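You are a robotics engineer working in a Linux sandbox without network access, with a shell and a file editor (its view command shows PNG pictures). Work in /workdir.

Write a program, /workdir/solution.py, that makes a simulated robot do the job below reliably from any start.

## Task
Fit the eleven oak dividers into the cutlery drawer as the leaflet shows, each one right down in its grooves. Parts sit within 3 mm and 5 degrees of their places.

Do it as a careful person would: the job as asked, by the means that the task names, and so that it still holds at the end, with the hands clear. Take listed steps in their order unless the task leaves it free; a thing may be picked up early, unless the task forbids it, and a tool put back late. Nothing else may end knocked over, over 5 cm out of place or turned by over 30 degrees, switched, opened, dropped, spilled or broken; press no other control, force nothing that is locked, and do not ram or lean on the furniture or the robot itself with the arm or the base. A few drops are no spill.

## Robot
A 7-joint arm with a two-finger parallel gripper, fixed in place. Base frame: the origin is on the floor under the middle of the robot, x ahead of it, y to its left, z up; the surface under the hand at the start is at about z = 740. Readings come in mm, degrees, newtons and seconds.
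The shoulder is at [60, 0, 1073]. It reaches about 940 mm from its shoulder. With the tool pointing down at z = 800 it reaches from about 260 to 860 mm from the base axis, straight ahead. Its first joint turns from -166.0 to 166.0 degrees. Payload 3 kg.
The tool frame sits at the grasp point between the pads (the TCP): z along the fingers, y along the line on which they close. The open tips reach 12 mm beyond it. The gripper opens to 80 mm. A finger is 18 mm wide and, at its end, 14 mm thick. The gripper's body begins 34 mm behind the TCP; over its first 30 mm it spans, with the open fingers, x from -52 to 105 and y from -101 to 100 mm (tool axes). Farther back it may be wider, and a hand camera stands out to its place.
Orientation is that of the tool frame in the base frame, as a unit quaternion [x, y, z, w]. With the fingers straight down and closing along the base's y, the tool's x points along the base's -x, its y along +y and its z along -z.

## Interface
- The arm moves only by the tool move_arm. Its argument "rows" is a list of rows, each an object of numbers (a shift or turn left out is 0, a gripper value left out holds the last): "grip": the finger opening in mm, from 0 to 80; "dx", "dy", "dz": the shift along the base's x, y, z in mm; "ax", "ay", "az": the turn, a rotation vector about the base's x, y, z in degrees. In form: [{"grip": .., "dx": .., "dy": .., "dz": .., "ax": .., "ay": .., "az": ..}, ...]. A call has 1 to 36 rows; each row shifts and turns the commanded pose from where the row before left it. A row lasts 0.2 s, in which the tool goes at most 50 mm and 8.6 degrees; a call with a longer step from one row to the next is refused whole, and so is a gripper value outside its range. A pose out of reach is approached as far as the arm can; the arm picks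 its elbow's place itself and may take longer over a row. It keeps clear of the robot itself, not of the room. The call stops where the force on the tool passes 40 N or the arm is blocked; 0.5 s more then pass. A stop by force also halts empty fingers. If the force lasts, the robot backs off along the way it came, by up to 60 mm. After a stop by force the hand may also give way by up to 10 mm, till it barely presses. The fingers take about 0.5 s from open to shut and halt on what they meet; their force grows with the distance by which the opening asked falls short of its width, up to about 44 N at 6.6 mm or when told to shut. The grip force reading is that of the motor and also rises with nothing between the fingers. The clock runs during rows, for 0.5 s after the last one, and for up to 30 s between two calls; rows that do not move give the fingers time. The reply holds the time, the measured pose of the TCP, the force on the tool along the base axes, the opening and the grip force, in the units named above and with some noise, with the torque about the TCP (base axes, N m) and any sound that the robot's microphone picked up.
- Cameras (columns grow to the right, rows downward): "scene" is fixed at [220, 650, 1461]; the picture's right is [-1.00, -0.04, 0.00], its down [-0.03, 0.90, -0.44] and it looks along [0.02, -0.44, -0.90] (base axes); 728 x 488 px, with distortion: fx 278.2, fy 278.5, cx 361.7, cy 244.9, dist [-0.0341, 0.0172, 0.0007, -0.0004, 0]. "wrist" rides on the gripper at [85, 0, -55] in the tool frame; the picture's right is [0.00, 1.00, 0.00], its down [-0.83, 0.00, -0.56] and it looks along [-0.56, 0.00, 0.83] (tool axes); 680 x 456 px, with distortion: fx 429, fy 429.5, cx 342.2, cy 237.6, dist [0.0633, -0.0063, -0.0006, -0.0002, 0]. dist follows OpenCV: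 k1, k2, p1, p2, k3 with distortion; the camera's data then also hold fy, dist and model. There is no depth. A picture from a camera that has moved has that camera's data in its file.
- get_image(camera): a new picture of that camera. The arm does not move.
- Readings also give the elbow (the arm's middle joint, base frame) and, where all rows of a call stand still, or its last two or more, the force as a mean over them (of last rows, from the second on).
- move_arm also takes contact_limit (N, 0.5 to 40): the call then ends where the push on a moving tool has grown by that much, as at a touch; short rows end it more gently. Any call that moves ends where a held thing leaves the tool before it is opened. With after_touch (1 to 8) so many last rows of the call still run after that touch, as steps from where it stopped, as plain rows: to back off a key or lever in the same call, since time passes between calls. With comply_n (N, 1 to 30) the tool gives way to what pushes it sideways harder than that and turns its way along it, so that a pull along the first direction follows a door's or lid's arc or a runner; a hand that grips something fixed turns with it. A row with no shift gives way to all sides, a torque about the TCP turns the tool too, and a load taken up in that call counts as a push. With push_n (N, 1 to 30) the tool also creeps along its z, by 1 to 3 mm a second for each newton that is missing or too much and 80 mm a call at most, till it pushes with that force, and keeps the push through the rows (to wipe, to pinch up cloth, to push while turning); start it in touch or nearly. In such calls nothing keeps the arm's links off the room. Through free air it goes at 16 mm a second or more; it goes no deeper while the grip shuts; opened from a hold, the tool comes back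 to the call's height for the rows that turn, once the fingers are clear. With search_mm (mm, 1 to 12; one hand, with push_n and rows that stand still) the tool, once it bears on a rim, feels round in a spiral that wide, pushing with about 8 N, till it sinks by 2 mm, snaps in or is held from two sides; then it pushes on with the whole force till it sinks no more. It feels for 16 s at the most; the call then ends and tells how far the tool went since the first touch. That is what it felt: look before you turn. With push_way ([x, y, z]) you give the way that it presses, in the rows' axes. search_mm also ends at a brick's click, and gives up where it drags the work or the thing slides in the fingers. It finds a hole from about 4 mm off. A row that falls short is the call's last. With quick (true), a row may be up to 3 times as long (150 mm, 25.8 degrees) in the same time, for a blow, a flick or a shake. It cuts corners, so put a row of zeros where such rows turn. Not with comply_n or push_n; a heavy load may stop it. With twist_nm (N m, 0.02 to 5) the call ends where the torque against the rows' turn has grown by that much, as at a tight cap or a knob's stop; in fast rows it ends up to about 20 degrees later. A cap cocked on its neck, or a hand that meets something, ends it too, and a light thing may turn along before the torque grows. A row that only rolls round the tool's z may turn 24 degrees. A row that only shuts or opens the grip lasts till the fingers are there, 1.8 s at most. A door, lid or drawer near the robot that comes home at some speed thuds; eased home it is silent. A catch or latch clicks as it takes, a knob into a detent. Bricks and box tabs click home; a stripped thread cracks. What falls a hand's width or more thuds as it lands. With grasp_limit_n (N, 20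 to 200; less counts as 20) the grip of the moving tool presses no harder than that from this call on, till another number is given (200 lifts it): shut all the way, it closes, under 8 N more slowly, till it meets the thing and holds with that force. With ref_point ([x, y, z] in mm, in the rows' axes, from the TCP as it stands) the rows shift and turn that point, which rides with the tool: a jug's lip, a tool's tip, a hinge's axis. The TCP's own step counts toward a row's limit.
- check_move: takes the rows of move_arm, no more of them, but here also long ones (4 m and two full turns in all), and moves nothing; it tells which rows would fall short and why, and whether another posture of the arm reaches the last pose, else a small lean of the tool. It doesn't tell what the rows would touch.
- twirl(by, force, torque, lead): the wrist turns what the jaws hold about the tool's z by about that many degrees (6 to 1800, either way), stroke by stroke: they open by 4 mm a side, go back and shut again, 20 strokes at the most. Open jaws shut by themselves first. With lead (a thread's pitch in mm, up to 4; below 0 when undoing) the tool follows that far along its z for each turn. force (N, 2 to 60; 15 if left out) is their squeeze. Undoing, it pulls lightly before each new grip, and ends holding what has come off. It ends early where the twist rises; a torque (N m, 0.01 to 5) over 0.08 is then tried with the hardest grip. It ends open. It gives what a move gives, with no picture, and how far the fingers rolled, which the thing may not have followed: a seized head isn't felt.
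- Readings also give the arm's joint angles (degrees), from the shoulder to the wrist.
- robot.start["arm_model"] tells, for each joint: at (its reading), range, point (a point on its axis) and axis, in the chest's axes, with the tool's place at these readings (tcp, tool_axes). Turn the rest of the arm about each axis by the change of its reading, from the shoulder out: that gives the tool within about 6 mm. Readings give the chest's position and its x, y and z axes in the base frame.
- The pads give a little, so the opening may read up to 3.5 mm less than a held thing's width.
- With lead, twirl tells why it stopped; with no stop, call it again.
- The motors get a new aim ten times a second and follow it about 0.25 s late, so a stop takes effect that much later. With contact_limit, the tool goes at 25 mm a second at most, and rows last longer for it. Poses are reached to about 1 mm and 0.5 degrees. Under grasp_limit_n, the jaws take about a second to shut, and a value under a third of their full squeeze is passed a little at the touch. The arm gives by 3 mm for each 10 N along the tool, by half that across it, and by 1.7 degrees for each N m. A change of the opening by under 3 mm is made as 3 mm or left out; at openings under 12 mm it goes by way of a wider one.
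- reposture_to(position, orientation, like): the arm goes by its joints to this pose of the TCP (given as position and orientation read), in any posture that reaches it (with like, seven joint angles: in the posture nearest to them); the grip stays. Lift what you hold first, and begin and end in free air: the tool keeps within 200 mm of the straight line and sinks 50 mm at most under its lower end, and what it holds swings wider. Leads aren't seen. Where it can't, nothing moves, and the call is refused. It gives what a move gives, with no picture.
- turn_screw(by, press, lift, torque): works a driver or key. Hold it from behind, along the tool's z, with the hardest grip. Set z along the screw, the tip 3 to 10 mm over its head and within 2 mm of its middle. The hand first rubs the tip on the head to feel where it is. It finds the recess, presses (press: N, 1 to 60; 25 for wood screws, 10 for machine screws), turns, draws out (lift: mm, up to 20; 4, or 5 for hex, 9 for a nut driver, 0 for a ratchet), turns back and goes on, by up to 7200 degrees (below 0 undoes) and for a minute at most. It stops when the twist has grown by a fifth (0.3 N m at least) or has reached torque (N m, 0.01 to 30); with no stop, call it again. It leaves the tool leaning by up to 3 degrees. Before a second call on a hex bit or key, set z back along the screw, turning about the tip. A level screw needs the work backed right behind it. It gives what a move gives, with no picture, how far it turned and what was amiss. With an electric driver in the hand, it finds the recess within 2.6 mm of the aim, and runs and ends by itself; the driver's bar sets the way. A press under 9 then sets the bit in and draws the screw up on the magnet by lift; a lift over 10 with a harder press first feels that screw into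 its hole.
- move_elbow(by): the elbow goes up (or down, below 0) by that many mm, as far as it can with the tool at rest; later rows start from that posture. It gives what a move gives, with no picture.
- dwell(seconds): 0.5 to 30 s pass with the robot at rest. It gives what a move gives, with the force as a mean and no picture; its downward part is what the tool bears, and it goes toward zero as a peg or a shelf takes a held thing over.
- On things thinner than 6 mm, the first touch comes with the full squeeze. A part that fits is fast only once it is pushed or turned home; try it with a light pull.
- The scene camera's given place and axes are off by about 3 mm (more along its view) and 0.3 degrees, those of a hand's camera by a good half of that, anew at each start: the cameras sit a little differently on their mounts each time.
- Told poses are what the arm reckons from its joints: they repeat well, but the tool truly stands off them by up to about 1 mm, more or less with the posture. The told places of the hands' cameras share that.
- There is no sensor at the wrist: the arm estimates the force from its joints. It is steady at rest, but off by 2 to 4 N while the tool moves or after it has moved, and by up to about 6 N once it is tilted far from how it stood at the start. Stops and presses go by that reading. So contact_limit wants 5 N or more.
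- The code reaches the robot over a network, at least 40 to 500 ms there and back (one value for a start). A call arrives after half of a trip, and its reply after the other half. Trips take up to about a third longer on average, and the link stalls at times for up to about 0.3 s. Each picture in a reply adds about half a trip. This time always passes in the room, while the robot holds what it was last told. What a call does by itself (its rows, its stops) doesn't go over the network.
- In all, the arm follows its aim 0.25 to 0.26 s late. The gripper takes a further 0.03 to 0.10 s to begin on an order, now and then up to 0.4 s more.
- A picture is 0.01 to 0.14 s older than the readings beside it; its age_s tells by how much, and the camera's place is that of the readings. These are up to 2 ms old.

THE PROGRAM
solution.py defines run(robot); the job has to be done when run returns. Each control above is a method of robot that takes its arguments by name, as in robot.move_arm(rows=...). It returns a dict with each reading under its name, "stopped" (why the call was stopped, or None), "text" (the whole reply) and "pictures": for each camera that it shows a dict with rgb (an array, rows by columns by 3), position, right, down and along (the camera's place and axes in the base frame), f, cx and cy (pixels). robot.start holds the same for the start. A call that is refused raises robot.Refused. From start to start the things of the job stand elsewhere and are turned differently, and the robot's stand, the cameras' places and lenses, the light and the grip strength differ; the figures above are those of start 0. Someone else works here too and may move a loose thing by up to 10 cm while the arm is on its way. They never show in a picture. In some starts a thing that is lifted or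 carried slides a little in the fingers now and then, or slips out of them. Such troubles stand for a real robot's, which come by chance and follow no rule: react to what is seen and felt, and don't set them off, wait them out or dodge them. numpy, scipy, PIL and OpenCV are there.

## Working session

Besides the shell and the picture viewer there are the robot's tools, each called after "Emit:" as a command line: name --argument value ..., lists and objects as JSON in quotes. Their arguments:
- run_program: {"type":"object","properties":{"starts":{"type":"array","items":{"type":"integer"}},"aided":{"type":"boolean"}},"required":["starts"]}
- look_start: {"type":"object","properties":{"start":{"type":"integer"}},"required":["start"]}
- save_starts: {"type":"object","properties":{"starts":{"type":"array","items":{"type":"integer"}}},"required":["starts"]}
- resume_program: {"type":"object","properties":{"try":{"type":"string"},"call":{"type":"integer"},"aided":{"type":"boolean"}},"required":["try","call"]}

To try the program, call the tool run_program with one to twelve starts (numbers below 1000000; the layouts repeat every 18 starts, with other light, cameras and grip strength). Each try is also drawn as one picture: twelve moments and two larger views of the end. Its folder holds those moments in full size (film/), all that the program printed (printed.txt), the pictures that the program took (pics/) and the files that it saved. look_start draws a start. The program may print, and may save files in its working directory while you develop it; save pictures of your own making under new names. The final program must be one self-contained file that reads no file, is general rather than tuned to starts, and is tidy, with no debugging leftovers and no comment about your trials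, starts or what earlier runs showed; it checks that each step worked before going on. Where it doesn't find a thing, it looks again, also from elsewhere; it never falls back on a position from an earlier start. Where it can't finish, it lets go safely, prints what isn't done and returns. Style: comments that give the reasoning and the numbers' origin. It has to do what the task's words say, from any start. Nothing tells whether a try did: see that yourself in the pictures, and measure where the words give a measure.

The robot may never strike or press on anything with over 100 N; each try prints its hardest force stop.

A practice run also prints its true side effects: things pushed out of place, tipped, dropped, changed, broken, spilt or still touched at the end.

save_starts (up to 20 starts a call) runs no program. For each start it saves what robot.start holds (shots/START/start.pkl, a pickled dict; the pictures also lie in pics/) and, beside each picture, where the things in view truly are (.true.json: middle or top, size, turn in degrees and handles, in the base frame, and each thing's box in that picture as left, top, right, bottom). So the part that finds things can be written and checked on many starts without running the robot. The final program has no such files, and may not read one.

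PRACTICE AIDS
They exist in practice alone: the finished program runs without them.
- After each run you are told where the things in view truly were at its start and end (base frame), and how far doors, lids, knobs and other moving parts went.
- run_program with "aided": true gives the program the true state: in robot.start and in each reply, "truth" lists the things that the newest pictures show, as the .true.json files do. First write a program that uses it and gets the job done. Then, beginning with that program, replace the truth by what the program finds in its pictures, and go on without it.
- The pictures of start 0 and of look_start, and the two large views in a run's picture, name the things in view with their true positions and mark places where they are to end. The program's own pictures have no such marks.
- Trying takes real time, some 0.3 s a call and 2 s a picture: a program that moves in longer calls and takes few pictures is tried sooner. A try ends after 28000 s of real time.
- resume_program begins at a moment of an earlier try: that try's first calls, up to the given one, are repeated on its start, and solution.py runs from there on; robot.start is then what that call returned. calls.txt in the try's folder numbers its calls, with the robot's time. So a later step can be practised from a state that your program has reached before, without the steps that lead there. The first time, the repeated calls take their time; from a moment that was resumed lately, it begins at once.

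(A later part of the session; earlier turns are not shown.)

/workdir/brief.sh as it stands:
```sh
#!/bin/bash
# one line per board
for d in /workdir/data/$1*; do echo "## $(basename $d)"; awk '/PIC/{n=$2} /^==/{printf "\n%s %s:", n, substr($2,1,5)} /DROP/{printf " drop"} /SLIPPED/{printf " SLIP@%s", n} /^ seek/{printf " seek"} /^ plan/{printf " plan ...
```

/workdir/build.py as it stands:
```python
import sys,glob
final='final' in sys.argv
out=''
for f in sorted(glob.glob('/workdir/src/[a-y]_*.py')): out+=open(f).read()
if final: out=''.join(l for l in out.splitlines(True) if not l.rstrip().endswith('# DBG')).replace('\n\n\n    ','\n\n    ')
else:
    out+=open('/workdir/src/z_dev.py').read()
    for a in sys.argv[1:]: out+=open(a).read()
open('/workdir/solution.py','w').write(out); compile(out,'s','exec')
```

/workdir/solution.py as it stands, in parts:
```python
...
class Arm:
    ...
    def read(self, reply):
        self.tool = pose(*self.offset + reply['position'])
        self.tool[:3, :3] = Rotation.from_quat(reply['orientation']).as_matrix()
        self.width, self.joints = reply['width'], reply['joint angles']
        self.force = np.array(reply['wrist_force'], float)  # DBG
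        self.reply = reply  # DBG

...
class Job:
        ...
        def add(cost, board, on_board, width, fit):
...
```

```bash
cd /workdir && cp -r runs/048_* data/ && ./brief.sh 048 | cut -c1-420; python build.py final && wc -l solution.py && awk 'length>112{print FILENAME":"NR": "length}' solution.py; grep -n -E "LOG|KEEP|DBG|pickle|open\(|print\(" solution.py; python -m pyflakes solution.py 2>&1 | head; sed -n 1,345p solution.py
```

```text
## 048_start155
 FIND FIND FIND|10 end: room21 p-1.7|15 end: SLIP@16 seek plan12F p-1.0|25 groov: p-0.3|30 three: p0.1|35 three: seek plan10F p-0.2|45 two-s: p-0.9|50 two-s: p-0.4|55 two-s: p-0.8|60 plain: p-0.9|65 plain: RETRY@69 RETRY@72 p-0.6|76 plain: unw p-1.0
## 048_start173
 FIND FIND FIND|10 end: room20 p-1.0|15 end: p-0.4|20 groov: p0.5|25 three: p0.5|30 three: seek plan10F SLIP@36 seek plan10F RETRY@44 p0.6|48 two-s: p0.0|53 two-s: p-0.0|58 two-s: p0.3|63 plain: p0.2|68 plain: p0.0|73 plain: p-0.1
## 048_start191
 FIND FIND FIND|10 end: room21 p-1.0|15 end: p-0.6|20 groov: p0.4|25 three: p1.0|30 three: seek plan10F p1.2|40 two-s: p0.1|45 two-s: p-0.0|50 two-s: p0.2|55 plain: p-0.1|60 plain: p0.0|65 plain: p-0.1
1780 solution.py
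1779:        print(f'Not done: {trouble}. Still to be fitted: {", ".join(missing) or "none"}.')
python3.13: No module named pyflakes
"""Fit the eleven oak dividers into the cutlery drawer, in the leaflet's order.

The drawer, the two stands and the board in the fingers are located by fitting their edges to
pictures of the wrist camera. The grooves leave 0.4 mm to each side and the arm only reaches its
aim to about 1 mm, so each board is leant, felt into its grooves and then stood up and lowered.

Units are mm, degrees and N. A pose is a 4 x 4 matrix.
"""
import collections
import contextlib
import copy
import functools
import itertools

import cv2
import numpy as np
from scipy import fft, ndimage
from scipy.spatial.transform import Rotation

# ---------------------------------------------------------------- poses


def pose(x=0.0, y=0.0, z=0.0, roll=0.0, pitch=0.0, yaw=0.0):
    """A shift, and turns about x (roll), then y (pitch), then z (yaw)."""
    T = np.eye(4)
    T[:3, :3] = Rotation.from_euler('xyz', [roll, pitch, yaw], degrees=True).as_matrix()
    T[:3, 3] = x, y, z
    return T


def parts_of(T):
    """The six arguments of pose() that give T."""
    return np.r_[T[:3, 3], Rotation.from_matrix(T[:3, :3]).as_euler('xyz', degrees=True)]


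def inv(T):
    return np.linalg.inv(T)


def carry(T, points):
    return np.asarray(points, float) @ T[:3, :3].T + T[:3, 3]


def yaw_of(T):
    return np.degrees(np.arctan2(T[1, 0], T[0, 0]))


def wrap(angle):
    return (angle + 180) % 360 - 180


def corners(low, high):
    return np.array(list(itertools.product(*zip(low, high))), float)


def span(reach, step):
    return np.arange(-reach, reach + 0.01, step)


def unit(vectors):
    return vectors / (np.linalg.norm(vectors, axis=-1, keepdims=True) + 1e-12)


def poses_from(*ranges):
    """pose() of every combination of six lists of arguments, and those arguments."""
    rows = np.array(list(itertools.product(*ranges)), float)
    poses = np.tile(np.eye(4), (len(rows), 1, 1))
    poses[:, :3, 3] = rows[:, :3]
    poses[:, :3, :3] = Rotation.from_euler('xyz', rows[:, 3:], degrees=True).as_matrix()
    return poses, rows


def distances(points, boxes):
    """From each point to the nearest of the boxes; below 0 inside one."""
    beyond = np.maximum(boxes[:, 0] - points[:, None], points[:, None] - boxes[:, 1])
    return (np.linalg.norm(np.maximum(beyond, 0), axis=2) + np.minimum(beyond.max(2), 0)).min(1)


# ---------------------------------------------------------------- the things
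# All sizes were measured by fitting these models to close pictures from many sides.

TABLE_Z = 740.0
HEIGHT = 50.0            # of every board
PLAY = 0.4               # between a board and each side, or the bottom, of its groove
LANES = (-56.0, 0.0, 56.0)     # where the lengthwise boards cross the crosswise ones
NOTCH = 10.8             # width of the boards' own grooves and slots
NOTCH_DEPTH = 3.0
EASED = 1.1              # radius of the boards' edges
BEVEL = 0.15             # from further off, they make a top face look this much smaller all round

# The drawer's frame: origin in the middle of the box at the height of its rim, x toward its back.
RIM = 68.0               # above the table
FLOOR = 12.0 - RIM
SEATED = FLOOR + HEIGHT  # top of a board that is right down
INNER_X, INNER_Y, WALL, GROOVE_DEPTH = 210.0, 107.0, 14.0, 4.0
FRONT = ((-242.0, -138.0, -RIM), (-224.0, 138.0, 105.0 - RIM))      # the tall front panel
KNOB = ((-261.0, -13.0, -28.5), (-242.0, 13.0, -2.5))
LINER_X, GROOVED_X, SLOTTED_X = 203.6, 33.4, (90.4, 146.4)

# A stand's frame: origin in the middle of the boards' tops, x along the boards.
STAND_TOP = 56.0         # above the table
STAND_PITCH = 33.0
COMB_X, COMB_TOP, PLATE_TOP = (47.0, 65.0), 18.0 - STAND_TOP, 6.0 - STAND_TOP

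# Length and thickness. A board's frame: origin in the middle of its top, x along it. A liner has
# its grooves on its +y face, the grooved divider on both.
SIZES = {'end liner': (221.2, 12.0), 'grooved divider': (221.2, 12.0),
         'three-slot divider': (221.2, 10.0), 'two-slot divider': (163.2, 10.0),
         'plain divider': (230.0, 10.0)}
CROSSWISE = ('end liner', 'grooved divider', 'three-slot divider')
SLOTTED = ('three-slot divider', 'two-slot divider')
STANDS = {'stand of crosswise boards': ('end liner', 'three-slot divider', 'grooved divider',
                                        'end liner', 'three-slot divider'),
          'stand of lengthwise boards': ('plain divider', 'two-slot divider') * 3}


class Shape:
    """The edges by which a thing is found, as points with directions, and its solid boxes."""

    def __init__(self, points, along, boxes):
        self.points, self.along, self.boxes = points, along, np.array(boxes, float)

    @classmethod
    def from_edges(cls, edges, boxes, spacing):
        points, along = [], []
        for a, b in np.array(edges, float):
            length = np.linalg.norm(b - a)
            # Corners are blurred, so the points keep a little way from them.
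            count = int((length - 3) / spacing) + 1
            steps = np.linspace(1.5, length - 1.5, count) if count > 1 else [length / 2]
            points += [a + (b - a) * s / length for s in steps]
            along += [(b - a) / length] * len(steps)
        return cls(np.array(points), np.array(along), boxes)

    @classmethod
    def joined(cls, members):
        """One shape from (shape, pose) pairs whose poses turn by quarter turns at most."""
        boxes = np.concatenate([carry(T, s.boxes) for s, T in members])
        return cls(np.concatenate([carry(T, s.points) for s, T in members]),
                   np.concatenate([s.along @ T[:3, :3].T for s, T in members]), np.sort(boxes, 1))

    def only(self, keep):
        return Shape(self.points[keep], self.along[keep], self.boxes)


def outline(points, z=0.0):
    return [((*a, z), (*b, z)) for a, b in zip(points, points[1:] + points[:1])]


def rectangle(x0, y0, x1, y1, z=0.0):
    return outline([(x0, y0), (x1, y0), (x1, y1), (x0, y1)], z)


def prism(faces):
    """The edges of two outlines and those that join them."""
    return [edge for face in faces for edge in zip(face, face[1:] + face[:1])] + list(zip(*faces))


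def board_shape(kind):
    """All edges of a board: its outline with the grooves or slots, drawn out to a prism."""
    x, y = (size / 2 - BEVEL for size in SIZES[kind])
    middles = {'two-slot divider': (-28.0, 28.0), 'plain divider': ()}.get(kind, LANES)
    notches = [(middle - NOTCH / 2 - BEVEL, middle + NOTCH / 2 + BEVEL) for middle in middles]
    cuts = [-x, *itertools.chain(*notches), x]

    def side(face, bottom):
        """One long side of the outline, notched from `face` to `bottom` if those differ."""
        steps = [p for a, b in notches for p in ((a, face), (a, bottom), (b, bottom), (b, face))]
        return [(-x, face), *steps * int(face != bottom), (x, face)]

    if kind in SLOTTED:
        top, low = (-HEIGHT / 2, -HEIGHT) if kind == 'three-slot divider' else (0, -HEIGHT / 2)
        points = side(0, top) + side(-HEIGHT, low)[::-1]
        faces = [[(a, face, c) for a, c in points] for face in (-y, y)]
        core = ((-x, -y, low), (x, y, top))
    else:
        grooved = {'end liner': (1, 0), 'grooved divider': (1, 1)}.get(kind, (0, 0))
        left, right = y - NOTCH_DEPTH * np.array(grooved)
        points = side(y, left) + side(-y, -right)[::-1]
        faces = [[(a, b, face) for a, b in points] for face in (0, -HEIGHT)]
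        core = ((-x, -right, -HEIGHT), (x, left, 0))
    boxes = [((a, -y, -HEIGHT), (b, y, 0)) for a, b in zip(cuts[::2], cuts[1::2])]
    return Shape.from_edges(prism(faces), boxes + [core], 3.0)


def stand_shape(slots):
    """A plate with two combs; `slots` lists the middles and thicknesses of the boards."""
    x, y = COMB_X[1], slots[-1][0] + 14
    cuts = [-y, *(middle + side * (thickness / 2 + 1) for middle, thickness in slots for side in (-1, 1)), y]
    teeth = [(a, c, b, d) for a, b in (COMB_X, (-x, -COMB_X[0])) for c, d in zip(cuts[::2], cuts[1::2])]
    solids = [(tooth, PLATE_TOP, COMB_TOP) for tooth in teeth] + [((-x, -y, x, y), -STAND_TOP, PLATE_TOP)]
    edges = [prism([[(*p, z) for p in ((a, c), (b, c), (b, d), (a, d))] for z in heights])
             for (a, c, b, d), *heights in solids]
    boxes = [((a, c, low), (b, d, high)) for (a, c, b, d), low, high in solids]
    return Shape.from_edges(sum(edges, []), boxes, 3.0)


def drawer_shape():
    """The rim with its five pairs of grooves, and the top of the front panel."""
    grooves = [(x - t / 2 - PLAY, x + t / 2 + PLAY) for x, t in (
        (-LINER_X, 12), (GROOVED_X, 12), (SLOTTED_X[0], 10), (SLOTTED_X[1], 10), (LINER_X, 12))]
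    x, y, deep = INNER_X + WALL, INNER_Y + WALL, INNER_Y + GROOVE_DEPTH
    side = [p for a, b in grooves for p in ((a, INNER_Y), (a, deep), (b, deep), (b, INNER_Y))][1:-1]
    edges = outline(side + [(a, -b) for a, b in side[::-1]]) + rectangle(-x, -y, x, y)
    edges += rectangle(*FRONT[0][:2], *FRONT[1][:2], FRONT[1][2])
    boxes = [FRONT, KNOB, ((-x, -y, -RIM), (-INNER_X, y, 0)), ((INNER_X, -y, -RIM), (x, y, 0)),
             ((-x, deep, -RIM), (x, y, 0)), ((-x, -y, -RIM), (x, -deep, 0)), ((-x, -y, -RIM), (x, y, FLOOR))]
    for (_, a), (b, _) in zip(grooves, grooves[1:]):
        boxes += [((a, INNER_Y, -RIM), (b, deep, 0)), ((a, -deep, -RIM), (b, -INNER_Y, 0))]
    return Shape.from_edges(edges, boxes, 3.0)


DRAWER = drawer_shape()
BOARDS = {kind: board_shape(kind) for kind in SIZES}
TOPS = {kind: shape.only(shape.points[:, 2] > -0.1) for kind, shape in BOARDS.items()}

# ---------------------------------------------------------------- pictures


class Picture:
    """A picture with its camera; `blind` marks the pixels that the hand and its load cover."""

    def __init__(self, data):
        self.data = data
        axes = np.array([data['right'], data['down'], data['along']], float).T
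        self.told = np.eye(4)
        self.told[:3, :3] = Rotation.from_matrix(axes).as_matrix()
        self.told[:3, 3] = data['position']
        self.camera = self.told
        # Scaled to one brightness, so that the thresholds hold under any light.
        rgb = data['rgb'].astype(np.float32)
        self.rgb = cv2.GaussianBlur(rgb * np.float32(110 / max(rgb.mean(), 1)), (0, 0), 0.8)
        self.slopes = [cv2.Sobel(self.rgb, cv2.CV_32F, *way) / 8 for way in ((1, 0), (0, 1))]
        self.blind = np.ones(rgb.shape[:2], np.uint8)
        self.blind[6:-4, 4:-4] = 0

    def pixels(self, seen):
        """Where points given in the camera's frame appear; -1000 for those far out of view."""
        d = self.data
        k1, k2, p1, p2, k3 = d['dist']
        depth = np.maximum(seen[..., 2], 1.0)
        x, y = seen[..., 0] / depth, seen[..., 1] / depth
        r = x * x + y * y
        radial = 1 + r * (k1 + r * (k2 + r * k3))
        uv = np.stack([d['f'] * (x * radial + 2 * p1 * x * y + p2 * (r + 2 * x * x)) + d['cx'],
                       d['fy'] * (y * radial + p1 * (r + 2 * y * y) + 2 * p2 * x * y) + d['cy']], -1)
        return np.where(((r < 4) & (seen[..., 2] > 1))[..., None], uv, -1000.0)

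    def project(self, points):
        return self.pixels(carry(inv(self.camera), points))

    def rays(self, uv):
        """The lines of sight of pixels, as unit vectors in the base frame."""
        d = self.data
        lens = np.array([[d['f'], 0, d['cx']], [0, d['fy'], d['cy']], [0, 0, 1]], float)
        flat = cv2.undistortPoints(uv.reshape(-1, 1, 2), lens, np.array(d['dist'], float))[:, 0]
        return unit(np.c_[flat, np.ones(len(flat))] @ self.camera[:3, :3].T).reshape(*uv.shape[:-1], 3)

    def cover(self, points, margin):
        """Marks the hull of these points (base frame) as blind, with a margin in pixels."""
        uv = self.project(points)
        uv = uv[uv[:, 0] > -1000]
        if len(uv) > 2:
            hull = cv2.convexHull(np.round(uv).astype(np.int32))
            cv2.fillConvexPoly(self.blind, hull, 1)
            cv2.polylines(self.blind, [hull], True, 1, 2 * margin)

    def sees(self, uv):
        return sample(self.blind, uv, cv2.INTER_NEAREST, 1) == 0

    def strength(self, uv, normals):
        """How fast the colour changes along the normals, in grey levels a pixel."""
        slope = sum(sample(s, uv) * normals[..., i, None] for i, s in enumerate(self.slopes))
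        return np.linalg.norm(slope, axis=-1)


def sample(image, uv, how=cv2.INTER_LINEAR, outside=0):
    flat = uv.reshape(-1, 2).astype(np.float32)
    # OpenCV's maps may not be longer than 32767 either way, so the list is folded into rows.
    grid = np.pad(flat, ((0, 1024 - len(flat) % 1024), (0, 0))).reshape(-1, 1024, 2)
    values = cv2.remap(image, grid, None, how, borderValue=outside)
    return values.reshape(-1, *image.shape[2:])[:len(flat)].reshape(uv.shape[:-1] + image.shape[2:])


def hidden(eye, points, boxes):
    """Which points have one of the boxes between them and the eye."""
    rays = (eye - points + 1e-9)[:, None]
    near, far = ((boxes[:, i] + inset - points[:, None]) / rays for i, inset in ((0, .3), (1, -.3)))
    enter, leave = np.minimum(near, far).max(2), np.maximum(near, far).min(2)
    return ((enter < leave) & (leave > 0) & (enter < 1)).any(1)


def edge_pixels(picture, seen, along):
    """Pixels, unit normals and pixels per mm of edge points given in the camera's frame."""
    uv = picture.pixels(seen)
    tangent = 10 * (picture.pixels(seen + 0.1 * along) - uv) + 1e-9
    scale = np.linalg.norm(tangent, axis=-1)
    return uv, tangent[..., ::-1] * [1, -1] / scale[..., None], scale


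def shape_pixels(picture, shape, poses):
    """edge_pixels of a shape at each of many poses in the base frame."""
    seen = inv(picture.camera) @ poses
    turn = seen[:, :3, :3].transpose(0, 2, 1)
    return edge_pixels(picture, shape.points @ turn + seen[:, None, :3, 3], shape.along @ turn)


# A real edge changes by 3 grey levels a pixel or more; grain and wood figure stay under that.
FAINTEST = 3.0


class Match:
    """For each visible edge point of a shape, the picture's best edge within `reach` pixels."""

    def __init__(self, picture, shape, in_camera, reach):
        uv, normals, _ = edge_pixels(picture, carry(in_camera, shape.points),
                                     shape.along @ in_camera[:3, :3].T)
        keep = picture.sees(uv)
        keep[keep] = ~hidden(inv(in_camera)[:3, 3], shape.points[keep], shape.boxes)
        self.picture, self.points, self.along = picture, shape.points[keep], shape.along[keep]
        uv, self.normals = uv[keep], normals[keep]
        steps = np.arange(-reach - 0.5, reach + 0.6, 0.5)
        across = self.normals[:, None]
        profile = picture.strength(uv[:, None] + across * steps[:, None], across)
        before, middle, after = profile[:, :-2], profile[:, 1:-1], profile[:, 2:]
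        peaks = middle * ((middle >= before) & (middle > after))
        best = (peaks * np.exp(-0.5 * (steps[1:-1] / reach) ** 2)).argmax(1)
        rows = np.arange(len(uv))
        self.strength = peaks[rows, best]
        # A parabola through the samples one pixel to each side gives the fraction of a pixel.
        centre = uv + self.normals * steps[1:-1][best][:, None]
        a, c = (picture.strength(centre + s * self.normals, self.normals) for s in (-1, 1))
        shift = np.clip(0.5 * (a - c) / np.minimum(a + c - 2 * self.strength, -1e-6), -0.5, 0.5)
        self.found = centre + self.normals * shift[:, None]
        self.weights = np.clip((self.strength - FAINTEST / 2) / (2 * FAINTEST), 0, 1)

    def misses(self, in_camera):
        uv = self.picture.pixels(carry(in_camera, self.points))
        return ((uv - self.found) * self.normals).sum(1)


class Fit:
    """Fits shapes to pictures by robust least squares over a list of numbers x.

    `views` lists (picture, shape); `poses(x)` gives each shape's pose in its camera's frame.
```

```bash
cd /workdir && sed -n 345,680p solution.py
```

```text
    `views` lists (picture, shape); `poses(x)` gives each shape's pose in its camera's frame.
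    x starts at 0 and is drawn back toward it by `spread`, its expected size. The edges are
    matched anew for each of the `reaches`. `hits` tells which of the visible edge points lie on an
    edge of the picture, and `support` is their share.
    """

    def __init__(self, views, poses, spread, reaches=(4, 3, 2, 2)):
        x, prior = np.zeros(len(spread)), 1 / np.square(spread, dtype=float)
        for reach in reaches:
            matches = [Match(*view, T, reach) for view, T in zip(views, poses(x))]

            def misses(x):
                return np.concatenate([m.misses(T) for m, T in zip(matches, poses(x))])

            start = left = misses(x)
            J = np.array([(misses(x + 0.01 * e) - start) / 0.01 for e in np.eye(len(x))]).T
            trust = np.concatenate([m.weights for m in matches])
            for scale in np.linspace(reach / 2, reach / 5, 5):
                weighted = J.T * (trust / (1 + (left / scale) ** 2))
                normal = weighted @ J + np.diag(prior)
                step = -np.linalg.solve(normal, weighted @ start + prior * x)
                left = start + J @ step
            x = x + step
        self.x = x
        self.along = np.concatenate([m.along for m in matches])
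        self.hits = (np.abs(left) < 1) & (np.concatenate([m.strength for m in matches]) > FAINTEST)
        self.support = self.hits.sum() / max(len(left), 1)

    def support_along(self, axis):
        """Support and number of the edge points that run along one axis of the shape."""
        hits = self.hits[np.abs(self.along[:, axis]) > 0.9]
        return hits.sum() / max(len(hits), 1), len(hits)


def fit_flat(picture, shape, guess, reaches=(6, 4, 3, 2, 2)):
    """Refines the pose of a thing that stands level, as `pose`.

    Its height is left a millimetre free: by that much the arm's own reckoning varies with posture.
    """
    def place(x):
        return guess @ pose(*x[:3], yaw=x[3])

    fit = Fit([(picture, shape)], lambda x: [inv(picture.camera) @ place(x)], (10, 10, 1, 5), reaches)
    fit.pose = place(fit.x)
    return fit


def oakness(rgb):
    """Red over blue, as a logarithm: 0.4 more for the oak than for the drawer or the table."""
    return np.log((rgb[..., 0] + 4) / (rgb[..., 2] + 4))


def scan(picture, shape, centre, half, yaws, oak=None, count=3):
    """The likeliest level poses of a shape within `half` of a centre, at the centre's height.

    The picture is redrawn from above in that plane, where the shape's top has its true size and
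    can be matched by correlation. Edge directions are compared as doubled angles, so that it does
    not matter which side is the brighter, and clutter of all directions cancels out. With `oak`,
    only edges of things redder than that count. Gives (score, pose) pairs, the best first.
    """
    top = shape.only(np.abs(shape.points[:, 2]) < 0.1)
    radius = half + np.linalg.norm(top.points, axis=1).max()
    size = fft.next_fast_len(int(min(2 * radius, 480)))
    step = 2 * radius / size
    axis = (np.arange(size) - size // 2) * step
    grid = np.stack([*np.meshgrid(axis, axis), np.zeros((size, size))], -1) + centre
    uv = picture.project(grid)
    plan = cv2.GaussianBlur(sample(picture.rgb, uv), (0, 0), 0.8)
    slope = cv2.Sobel(plan, cv2.CV_32F, 1, 0) + 1j * cv2.Sobel(plan, cv2.CV_32F, 0, 1)
    doubled = (slope ** 2).sum(2) / 64
    field = doubled / (np.abs(doubled) + 16)
    usable = cv2.erode(picture.sees(uv).astype(np.uint8), np.ones((5, 5)))
    if oak is not None:
        usable &= cv2.dilate((oakness(plan) > oak).astype(np.uint8), np.ones((3, 3)))
    spectrum = fft.fft2((field * usable).astype(np.complex64))
    inside = np.abs(axis) <= half
    found = []
    for yaw in yaws:
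        turn = pose(yaw=yaw)
        cells = np.round(carry(turn, top.points)[:, :2] / step).astype(int) % size
        along = carry(turn, top.along)
        template = np.zeros((size, size), np.complex64)
        np.add.at(template, (cells[:, 1], cells[:, 0]), -(along[:, 0] + 1j * along[:, 1]) ** 2)
        score = fft.ifft2(spectrum * fft.fft2(template).conj()).real * inside * inside[:, None]
        for _ in range(count):
            row, column = np.unravel_index(score.argmax(), score.shape)
            found.append((score[row, column] / len(cells), pose(*grid[row, column], yaw=yaw)))
            score[np.ix_(np.abs(axis - axis[row]) < 20, np.abs(axis - axis[column]) < 20)] = 0
    best = []
    for score, T in sorted(found, key=lambda item: -item[0]):
        if all(np.linalg.norm(T[:3, 3] - other[:3, 3]) > 20 for _, other in best):
            best.append((score, T))
            if len(best) == count:
                break
    return best


# ---------------------------------------------------------------- the board in the fingers
# The flat of the pads fixes it sideways, but it can slide and pivot between them. The camera
# looks down on its near end from 5 cm, and along its top to the fingers.


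def grip_on(held):
    """The middle of the pads' hold, about which a board pivots, in the board's frame."""
    return pose(*inv(held)[:3, 3] * [1, 0, 1] - [0, 0, 5])


def crease_pixel(picture, kind, held):
    """Where the middle of the near end's upper edge appears, for one pose or many."""
    x = (SIZES[kind][0] / 2 - 0.5) * np.sign(held[..., 0, 0].mean())
    return picture.project((picture.tool @ held @ (x, 0, -0.1, 1))[..., :3])


def crease_row(picture, kind, held):
    """The row in which the picture shows that edge.

    The edge is eased and shows as a band of some 9 rows. It needs no particular ground behind
    it: going up the picture along the smooth top, it is the first sharp change of colour. The
    edge of a shadow is spread over 20 rows or more and is filtered out.
    """
    column = np.clip(crease_pixel(picture, kind, held)[0], 100, 580)
    strip = picture.data['rgb'][:, int(column) - 12:int(column) + 13].mean(1)
    slope = ndimage.gaussian_filter1d(np.log(strip + 4), 1, axis=0, order=1)
    change = np.linalg.norm(slope - ndimage.median_filter(slope, (21, 1)), axis=1)
    rows = np.arange(len(change))
    # The window stops 30 mm short of the fingers, and so of the first slot.
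    stop = carry(picture.tool @ held, (inv(held)[0, 3] + 30 * np.sign(held[0, 0]), 0, 0))
    window = (rows > 8) & (rows < np.clip(picture.project(stop)[1], 50, 440))
    band = np.maximum(change - 2 * np.percentile(change[window], 30), 0) * window
    smooth = ndimage.gaussian_filter1d(band, 3)
    last = rows[smooth >= min(0.5 * smooth.max(), 0.015)].max()
    band = band * (rows > last - 15) * (rows <= last)
    return band @ rows / max(band.sum(), 1e-9)


def pivoted(picture, kind, held, rows):
    """`held`, pivoted about the grip so far that the crease appears so many rows lower."""
    grip = grip_on(held)
    poses = held @ grip @ poses_from([0], [0], [0], [0], span(20, 0.25), [0])[0] @ inv(grip)
    shifts = crease_pixel(picture, kind, poses)[:, 1] - crease_pixel(picture, kind, held)[1]
    return poses[np.abs(shifts - rows).argmin()]


def silhouette(kind, eye):
    """The outline of a held board's near end as seen from `eye`.

    The points lie where the lines of sight graze the eased edges.
    """
    x, y = np.array(SIZES[kind]) / 2 - EASED
    end = np.sign(eye[0])
    path = [(end * (x - 75), y, -EASED), (end * x, y, -EASED)]
    path += [(end * x, y, EASED - HEIGHT)] * int(abs(eye[0]) > x + EASED)
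    path += [(a, -b, c) for a, b, c in path[::-1]]
    shape = Shape.from_edges(list(zip(path, path[1:])), np.zeros((0, 2, 3)), 1.0)
    shape.points += EASED * end * unit(np.cross(eye - shape.points, shape.along))
    return shape.only((np.abs(shape.points[:, :1] - LANES).min(1) > NOTCH / 2 + 1.5) | (kind not in CROSSWISE))


def fit_held(picture, kind, guess):
    """The pose of the held board in the tool's frame, as `pose`, from a picture over pale ground.

    The top's width and taper give height and pitch, the end's edges the place along the board.
    """
    to_camera = inv(picture.camera) @ picture.tool
    grip, hue = grip_on(guess), oakness(picture.rgb)
    crease = crease_row(picture, kind, guess)

    def outline_at(T):
        return silhouette(kind, inv(to_camera @ T)[:3, 3])

    def best(T, width, *ranges):
        """Of T moved about the grip, the pose that has oak inside its outline and none outside."""
        moves, rows = poses_from(*ranges, [0])
        poses = T @ grip @ moves @ inv(grip)
        off = np.abs(crease_pixel(picture, kind, poses)[:, 1] - crease)
        poses, rows = (values[off < off.min() + 6] for values in (poses, rows))
        uv, normals, scale = shape_pixels(picture, outline_at(T).only(slice(0, None, 2)), picture.tool @ poses)
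        outward = normals * width * np.sign(T[0, 0])
        blurred = cv2.GaussianBlur(hue, (0, 0), width / 2)
        step = sample(blurred, uv - outward) - sample(blurred, uv + outward)
        # Capped, so that one glaring edge cannot outweigh the rest; nearer poses win a tie.
        score = (np.clip(step, -0.1, 0.4) * scale * picture.sees(uv)).sum(1)
        return poses[(score - 0.1 * np.linalg.norm(rows, axis=1)).argmax()]

    def refined(start, loose):
        def place(x):
            return start @ grip @ pose(*x) @ inv(grip)

        fit = Fit([(picture, outline_at(start))], lambda x: [to_camera @ place(x)],
                  (3, 1, loose, 1, loose, 0.5), (3, 3, 2, 2, 2))
        fit.pose, fit.crease = place(fit.x), crease
        return fit

    rough = best(guess, 3.5, span(14, 1), span(2.1, 0.7), span(9, 1.5), [0], span(18, 1.5))
    moved = refined(best(rough, 2, span(2, 0.5), span(0.4, 0.2), span(3, 1), [0], span(3, 0.5)), 3)
    # A sheen on the eased edges can feign a millimetre or two of height. So the board is taken
    # to have kept its height and pitch unless the picture clearly says otherwise.
    kept = refined(best(guess, 2, span(2, 0.25), span(2.2, 0.1), [0], span(1, 1), [0]), 0.01)
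    return moved if moved.support > min(0.96, 1.18 * kept.support) else kept


# ---------------------------------------------------------------- a board that lies anyhow


def novel_edges(picture, known, oak):
    """Straight edges at oak that no known thing explains, and a blurred field of their directions.

    `known` lists (shape, pose) pairs. The edges come as pairs of rays to their ends. The field
    holds doubled angles, as in scan().
    """
    usable = 1 - picture.blind
    usable &= cv2.dilate((oakness(picture.rgb) > oak).astype(np.uint8), np.ones((7, 7)))
    explained = np.zeros(usable.shape + (2,), np.float32)
    for shape, T in known:
        shape = shape.only(~hidden(inv(inv(picture.camera) @ T)[:3, 3], shape.points, shape.boxes))
        uv, normals, _ = (values[0] for values in shape_pixels(picture, shape, T[None]))
        for point, (x, y) in zip(np.round(uv).astype(int).tolist(), normals):
            cv2.circle(explained, point, 3, (x * x - y * y, 2 * x * y), -1)
    # Logarithms make an edge in the shade count as much as one in the light.
    light = np.log(picture.rgb + 12) * 100
    slope = cv2.Sobel(light, cv2.CV_32F, 1, 0) + 1j * cv2.Sobel(light, cv2.CV_32F, 0, 1)
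    doubled = (slope ** 2).sum(2) / 64
    field = doubled / (np.abs(doubled) + 25)
    field = np.stack([field.real, field.imag], -1).astype(np.float32) * usable[..., None]
    field *= ((field * explained).sum(2) <= 0.9 * np.linalg.norm(field, axis=2))[..., None]
    grey = np.clip(light.mean(2) - 300, 0, 255).astype(np.uint8)
    ends = cv2.createLineSegmentDetector().detect(grey)[0].reshape(-1, 2, 2).astype(float)
    ends = ends[np.linalg.norm(ends[:, 1] - ends[:, 0], axis=1) > 25]
    uv = ends[:, :1] + (ends[:, 1:] - ends[:, :1]) * np.linspace(0, 1, 12)[:, None]
    normals = unit(ends[:, 1:] - ends[:, :1])[..., ::-1] * [1, -1]
    return picture.rays(ends)[agreement(field, uv, normals).mean(1) > 0.2], cv2.GaussianBlur(field, (0, 0), 1.5)


def agreement(field, uv, normals):
    """How clearly a field of doubled angles has edges with these normals at these pixels."""
    values, x, y = sample(field, uv), normals[..., 0], normals[..., 1]
    return values[..., 0] * (x * x - y * y) + values[..., 1] * 2 * x * y


def lines_in_space(pictures, edges):
    """Pairs of end points of the lines in which edges of two pictures can meet."""
    lines = [np.zeros((0, 2, 3))]
    for (a, rays), (b, others) in itertools.combinations(zip(pictures, edges), 2):
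        eye, other_eye = a.camera[:3, 3], b.camera[:3, 3]
        # Each edge spans a plane with its eye; the rays of the one picture meet the other's planes.
        planes, other_planes = (unit(np.cross(r[:, 0], r[:, 1])) for r in (rays, others))
        base = other_eye - eye
        here = (other_planes @ base)[:, None] / (np.einsum('iek,jk->ije', rays, other_planes) + 1e-9)
        there = (planes @ -base)[:, None, None] / (np.einsum('jek,ik->ije', others, planes) + 1e-9)
        ends = np.concatenate([eye + here[..., None] * rays[:, None], other_eye + there[..., None] * others], 2)
        along = unit(ends[:, :, 1] - ends[:, :, 0])
        steps = np.einsum('ijek,ijk->ije', ends - ends[:, :, :1], along)
        first, last = np.maximum(steps[..., 2:].min(2), 0), np.minimum(steps[..., 2:].max(2), steps[..., 1])
        keep = (last - first > 12) & (np.abs(planes @ other_planes.T) < np.cos(np.radians(10)))
        keep &= (np.ptp(steps, axis=2) < 240) & (np.abs(ends[..., 2] - TABLE_Z - 115) < 120).all(2)
        reach = np.stack([steps.min(2), steps.max(2)], 2)
        lines.append((ends[:, :, :1] + reach[..., None] * along[:, :, None])[keep])
    return np.concatenate(lines)


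def locate(pictures, kind, known, oak, guesses=()):
    """Fits of a loose board to pictures from several sides, the best first.

    Its straight edges are triangulated. The board is then rolled about each likely line and slid
    along it until its other edges show too. `depth` is how far it would reach into known things.
    """
    edges, fields = zip(*(novel_edges(picture, known, oak) for picture in pictures))
    half = np.array([*SIZES[kind], HEIGHT]) / 2
    box = corners(-half + 0.3, half - 0.3)
    frame = Shape.from_edges([(a, b) for a, b in itertools.combinations(box, 2)
                              if (a != b).sum() == 1 and a[1] == b[1]], np.zeros((0, 2, 3)), 12.0)
    sides = np.sign(frame.points) * (np.abs(frame.along) < 0.5)
    inside = poses_from(np.linspace(-half[0] + 4, half[0] - 4, 28), [0], span(20, 10), [0], [0], [0])[1][:, :3]

    def depth(points):
        free = [distances(carry(inv(T), points), shape.boxes) for shape, T in known]
        return -np.min(free + [points[:, 2] - TABLE_Z], axis=0)

    def evidence(poses, weights):
        """For the box at each pose, how well the pictures show those edges that face them."""
        total = 0
        for picture, field in zip(pictures, fields):
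            eyes = (inv(poses) @ picture.camera)[:, None, :3, 3]
            uv, normals, _ = shape_pixels(picture, frame, poses)
            total += (agreement(field, uv, normals) * (sides * eyes > half).any(2)) @ weights
        return total

    lines = lines_in_space(pictures, edges)
    points = lines[:, :1] + (lines[:, 1:] - lines[:, :1]) * np.linspace(0, 1, 10)[:, None]
    along, lengths = unit(lines[:, 1] - lines[:, 0]), np.linalg.norm(lines[:, 1] - lines[:, 0], axis=1)
    shown = [agreement(field, *edge_pixels(picture, carry(inv(picture.camera), points),
                                           along[:, None] @ picture.camera[:3, :3])[:2]).mean(1)
             for picture, field in zip(pictures, fields)]
    # Any two pictures agree on their own line, so it is the others that tell.
    order = np.argsort(-np.sort(shown, 0)[:-1].sum(0) * np.sqrt(lengths))[:300]
    rolls = poses_from([0], [0], [0], np.arange(0, 360, 4), [0], [0])[0]
    rolls = np.concatenate([rolls @ pose(0, half[1] - 0.3, side * (half[2] - 0.3)) for side in (1, -1)])
    slides = poses_from(span(half[0], 2), [0], [0], [0], [0], [0])[0]
    lengthwise = np.abs(frame.along[:, 0])
    found = []
    for i in [i for i in order if np.median(depth(points[i])) < -2][:40]:
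        across = unit(np.cross((0.01, 0, 1), along[i]))
        line = pose(*points[i].mean(0))
        line[:3, :3] = np.c_[along[i], across, np.cross(along[i], across)]
        for j in np.argsort(-evidence(line @ rolls, lengthwise))[:4]:
            poses = line @ slides @ rolls[j]
            scores = evidence(poses, 2 - lengthwise)
            if depth(carry(poses[scores.argmax()], inside)).max() < 4:
                found.append((scores.max(), poses[scores.argmax()]))
    starts = [T @ pose(z=-half[2]) for T in guesses]
    for _, T in sorted(found, key=lambda item: -item[0]):
        others = [carry(other, box) for other in starts]
        apart = [np.linalg.norm(carry(T, box)[:, None] - other, axis=2).min(1).max() for other in others]
        if len(starts) < 8 and min(apart, default=99) > 5:
            starts.append(T)

    def refined(middle):
        def place(x):
            return middle @ pose(*x) @ pose(z=half[2])

        fit = Fit([(picture, BOARDS[kind]) for picture in pictures],
                  lambda x: [inv(picture.camera) @ place(x) for picture in pictures],
                  (5, 5, 5, 8, 3, 3), (6, 4, 3, 2, 2))
        fit.pose = place(fit.x)
        fit.depth = depth(carry(fit.pose @ pose(z=-half[2]), inside)).max()
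        return fit

    # Turned over about its length, a board has its slots or grooves on the other side.
    fits = [refined(T @ pose(roll=roll)) for T in starts for roll in (0, 180)]
    # It neither reaches into other things nor floats: its middle plane is about 5 mm from its bed.
    return sorted((fit for fit in fits if -10 < fit.depth < 1), key=lambda fit: -fit.hits.sum() * fit.support)

# ---------------------------------------------------------------- the arm

DOWN = pose(pitch=180)   # fingers down; the camera is behind them and looks along +x
MOUNT = pose(85, 0, -55, roll=-34.2, yaw=90)     # the wrist camera in the tool's frame, as told
```

```bash
cd /workdir && cp solution.py v/final_b.py && python - <<'EOF'
import ast, builtins, re, collections
src=open('solution.py').read(); t=ast.parse(src)
stored=collections.Counter(); loaded=collections.Counter(); attrs_s=set(); attrs_l=set()
for n in ast.walk(t):
    if isinstance(n,ast.Name): (loaded if isinstance(n.ctx,ast.Load) else stored)[n.id]+=1
    elif isinstance(n,(ast.FunctionDef,ast.ClassDef)): stored[n.name]+=1
    elif isinstance(n,ast.arg): stored[n.arg]+=1
    elif isinstance(n,ast.alias): stored[(n.asname or n.name).split('.')[0]]+=1
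    elif isinstance(n,ast.ExceptHandler) and n.name: stored[n.name]+=1
    elif isinstance(n,ast.Attribute): (attrs_l if isinstance(n.ctx,ast.Load) else attrs_s).add(n.attr)
print('undefined',[k for k in loaded if k not in stored and not hasattr(builtins,k)])
print('unused',[k for k in stored if k not in loaded and k not in attrs_l])
print('attrs never read',attrs_s-attrs_l)
# locals that are stored but never read
for f in ast.walk(t):
    if isinstance(f,ast.FunctionDef):
        s={n.id for n in ast.walk(f) if isinstance(n,ast.Name) and isinstance(n.ctx,ast.Store)}
        l={n.id for n in ast.walk(f) if isinstance(n,ast.Name) and isinstance(n.ctx,ast.Load)}
        if s-l-{'_'}: print(f.name,s-l-{'_'})
print('triple blank',len(re.findall(r'\n\n\n\n',src)),'trailing',len(re.findall(r' +\n',src)))
print([l.strip() for l in src.splitlines() if re.search(r'\b(trial|trials|tries|layout|practice|earlier|truth|aided)\b',l)])
EOF
```

```text
undefined []
unused ['__init__', '_']
attrs never read set()
hover {'y'}
triple blank 0 trailing 0
['"""Swings over to a pose. If the arm falls short, it tries again from its plainest posture."""']
```

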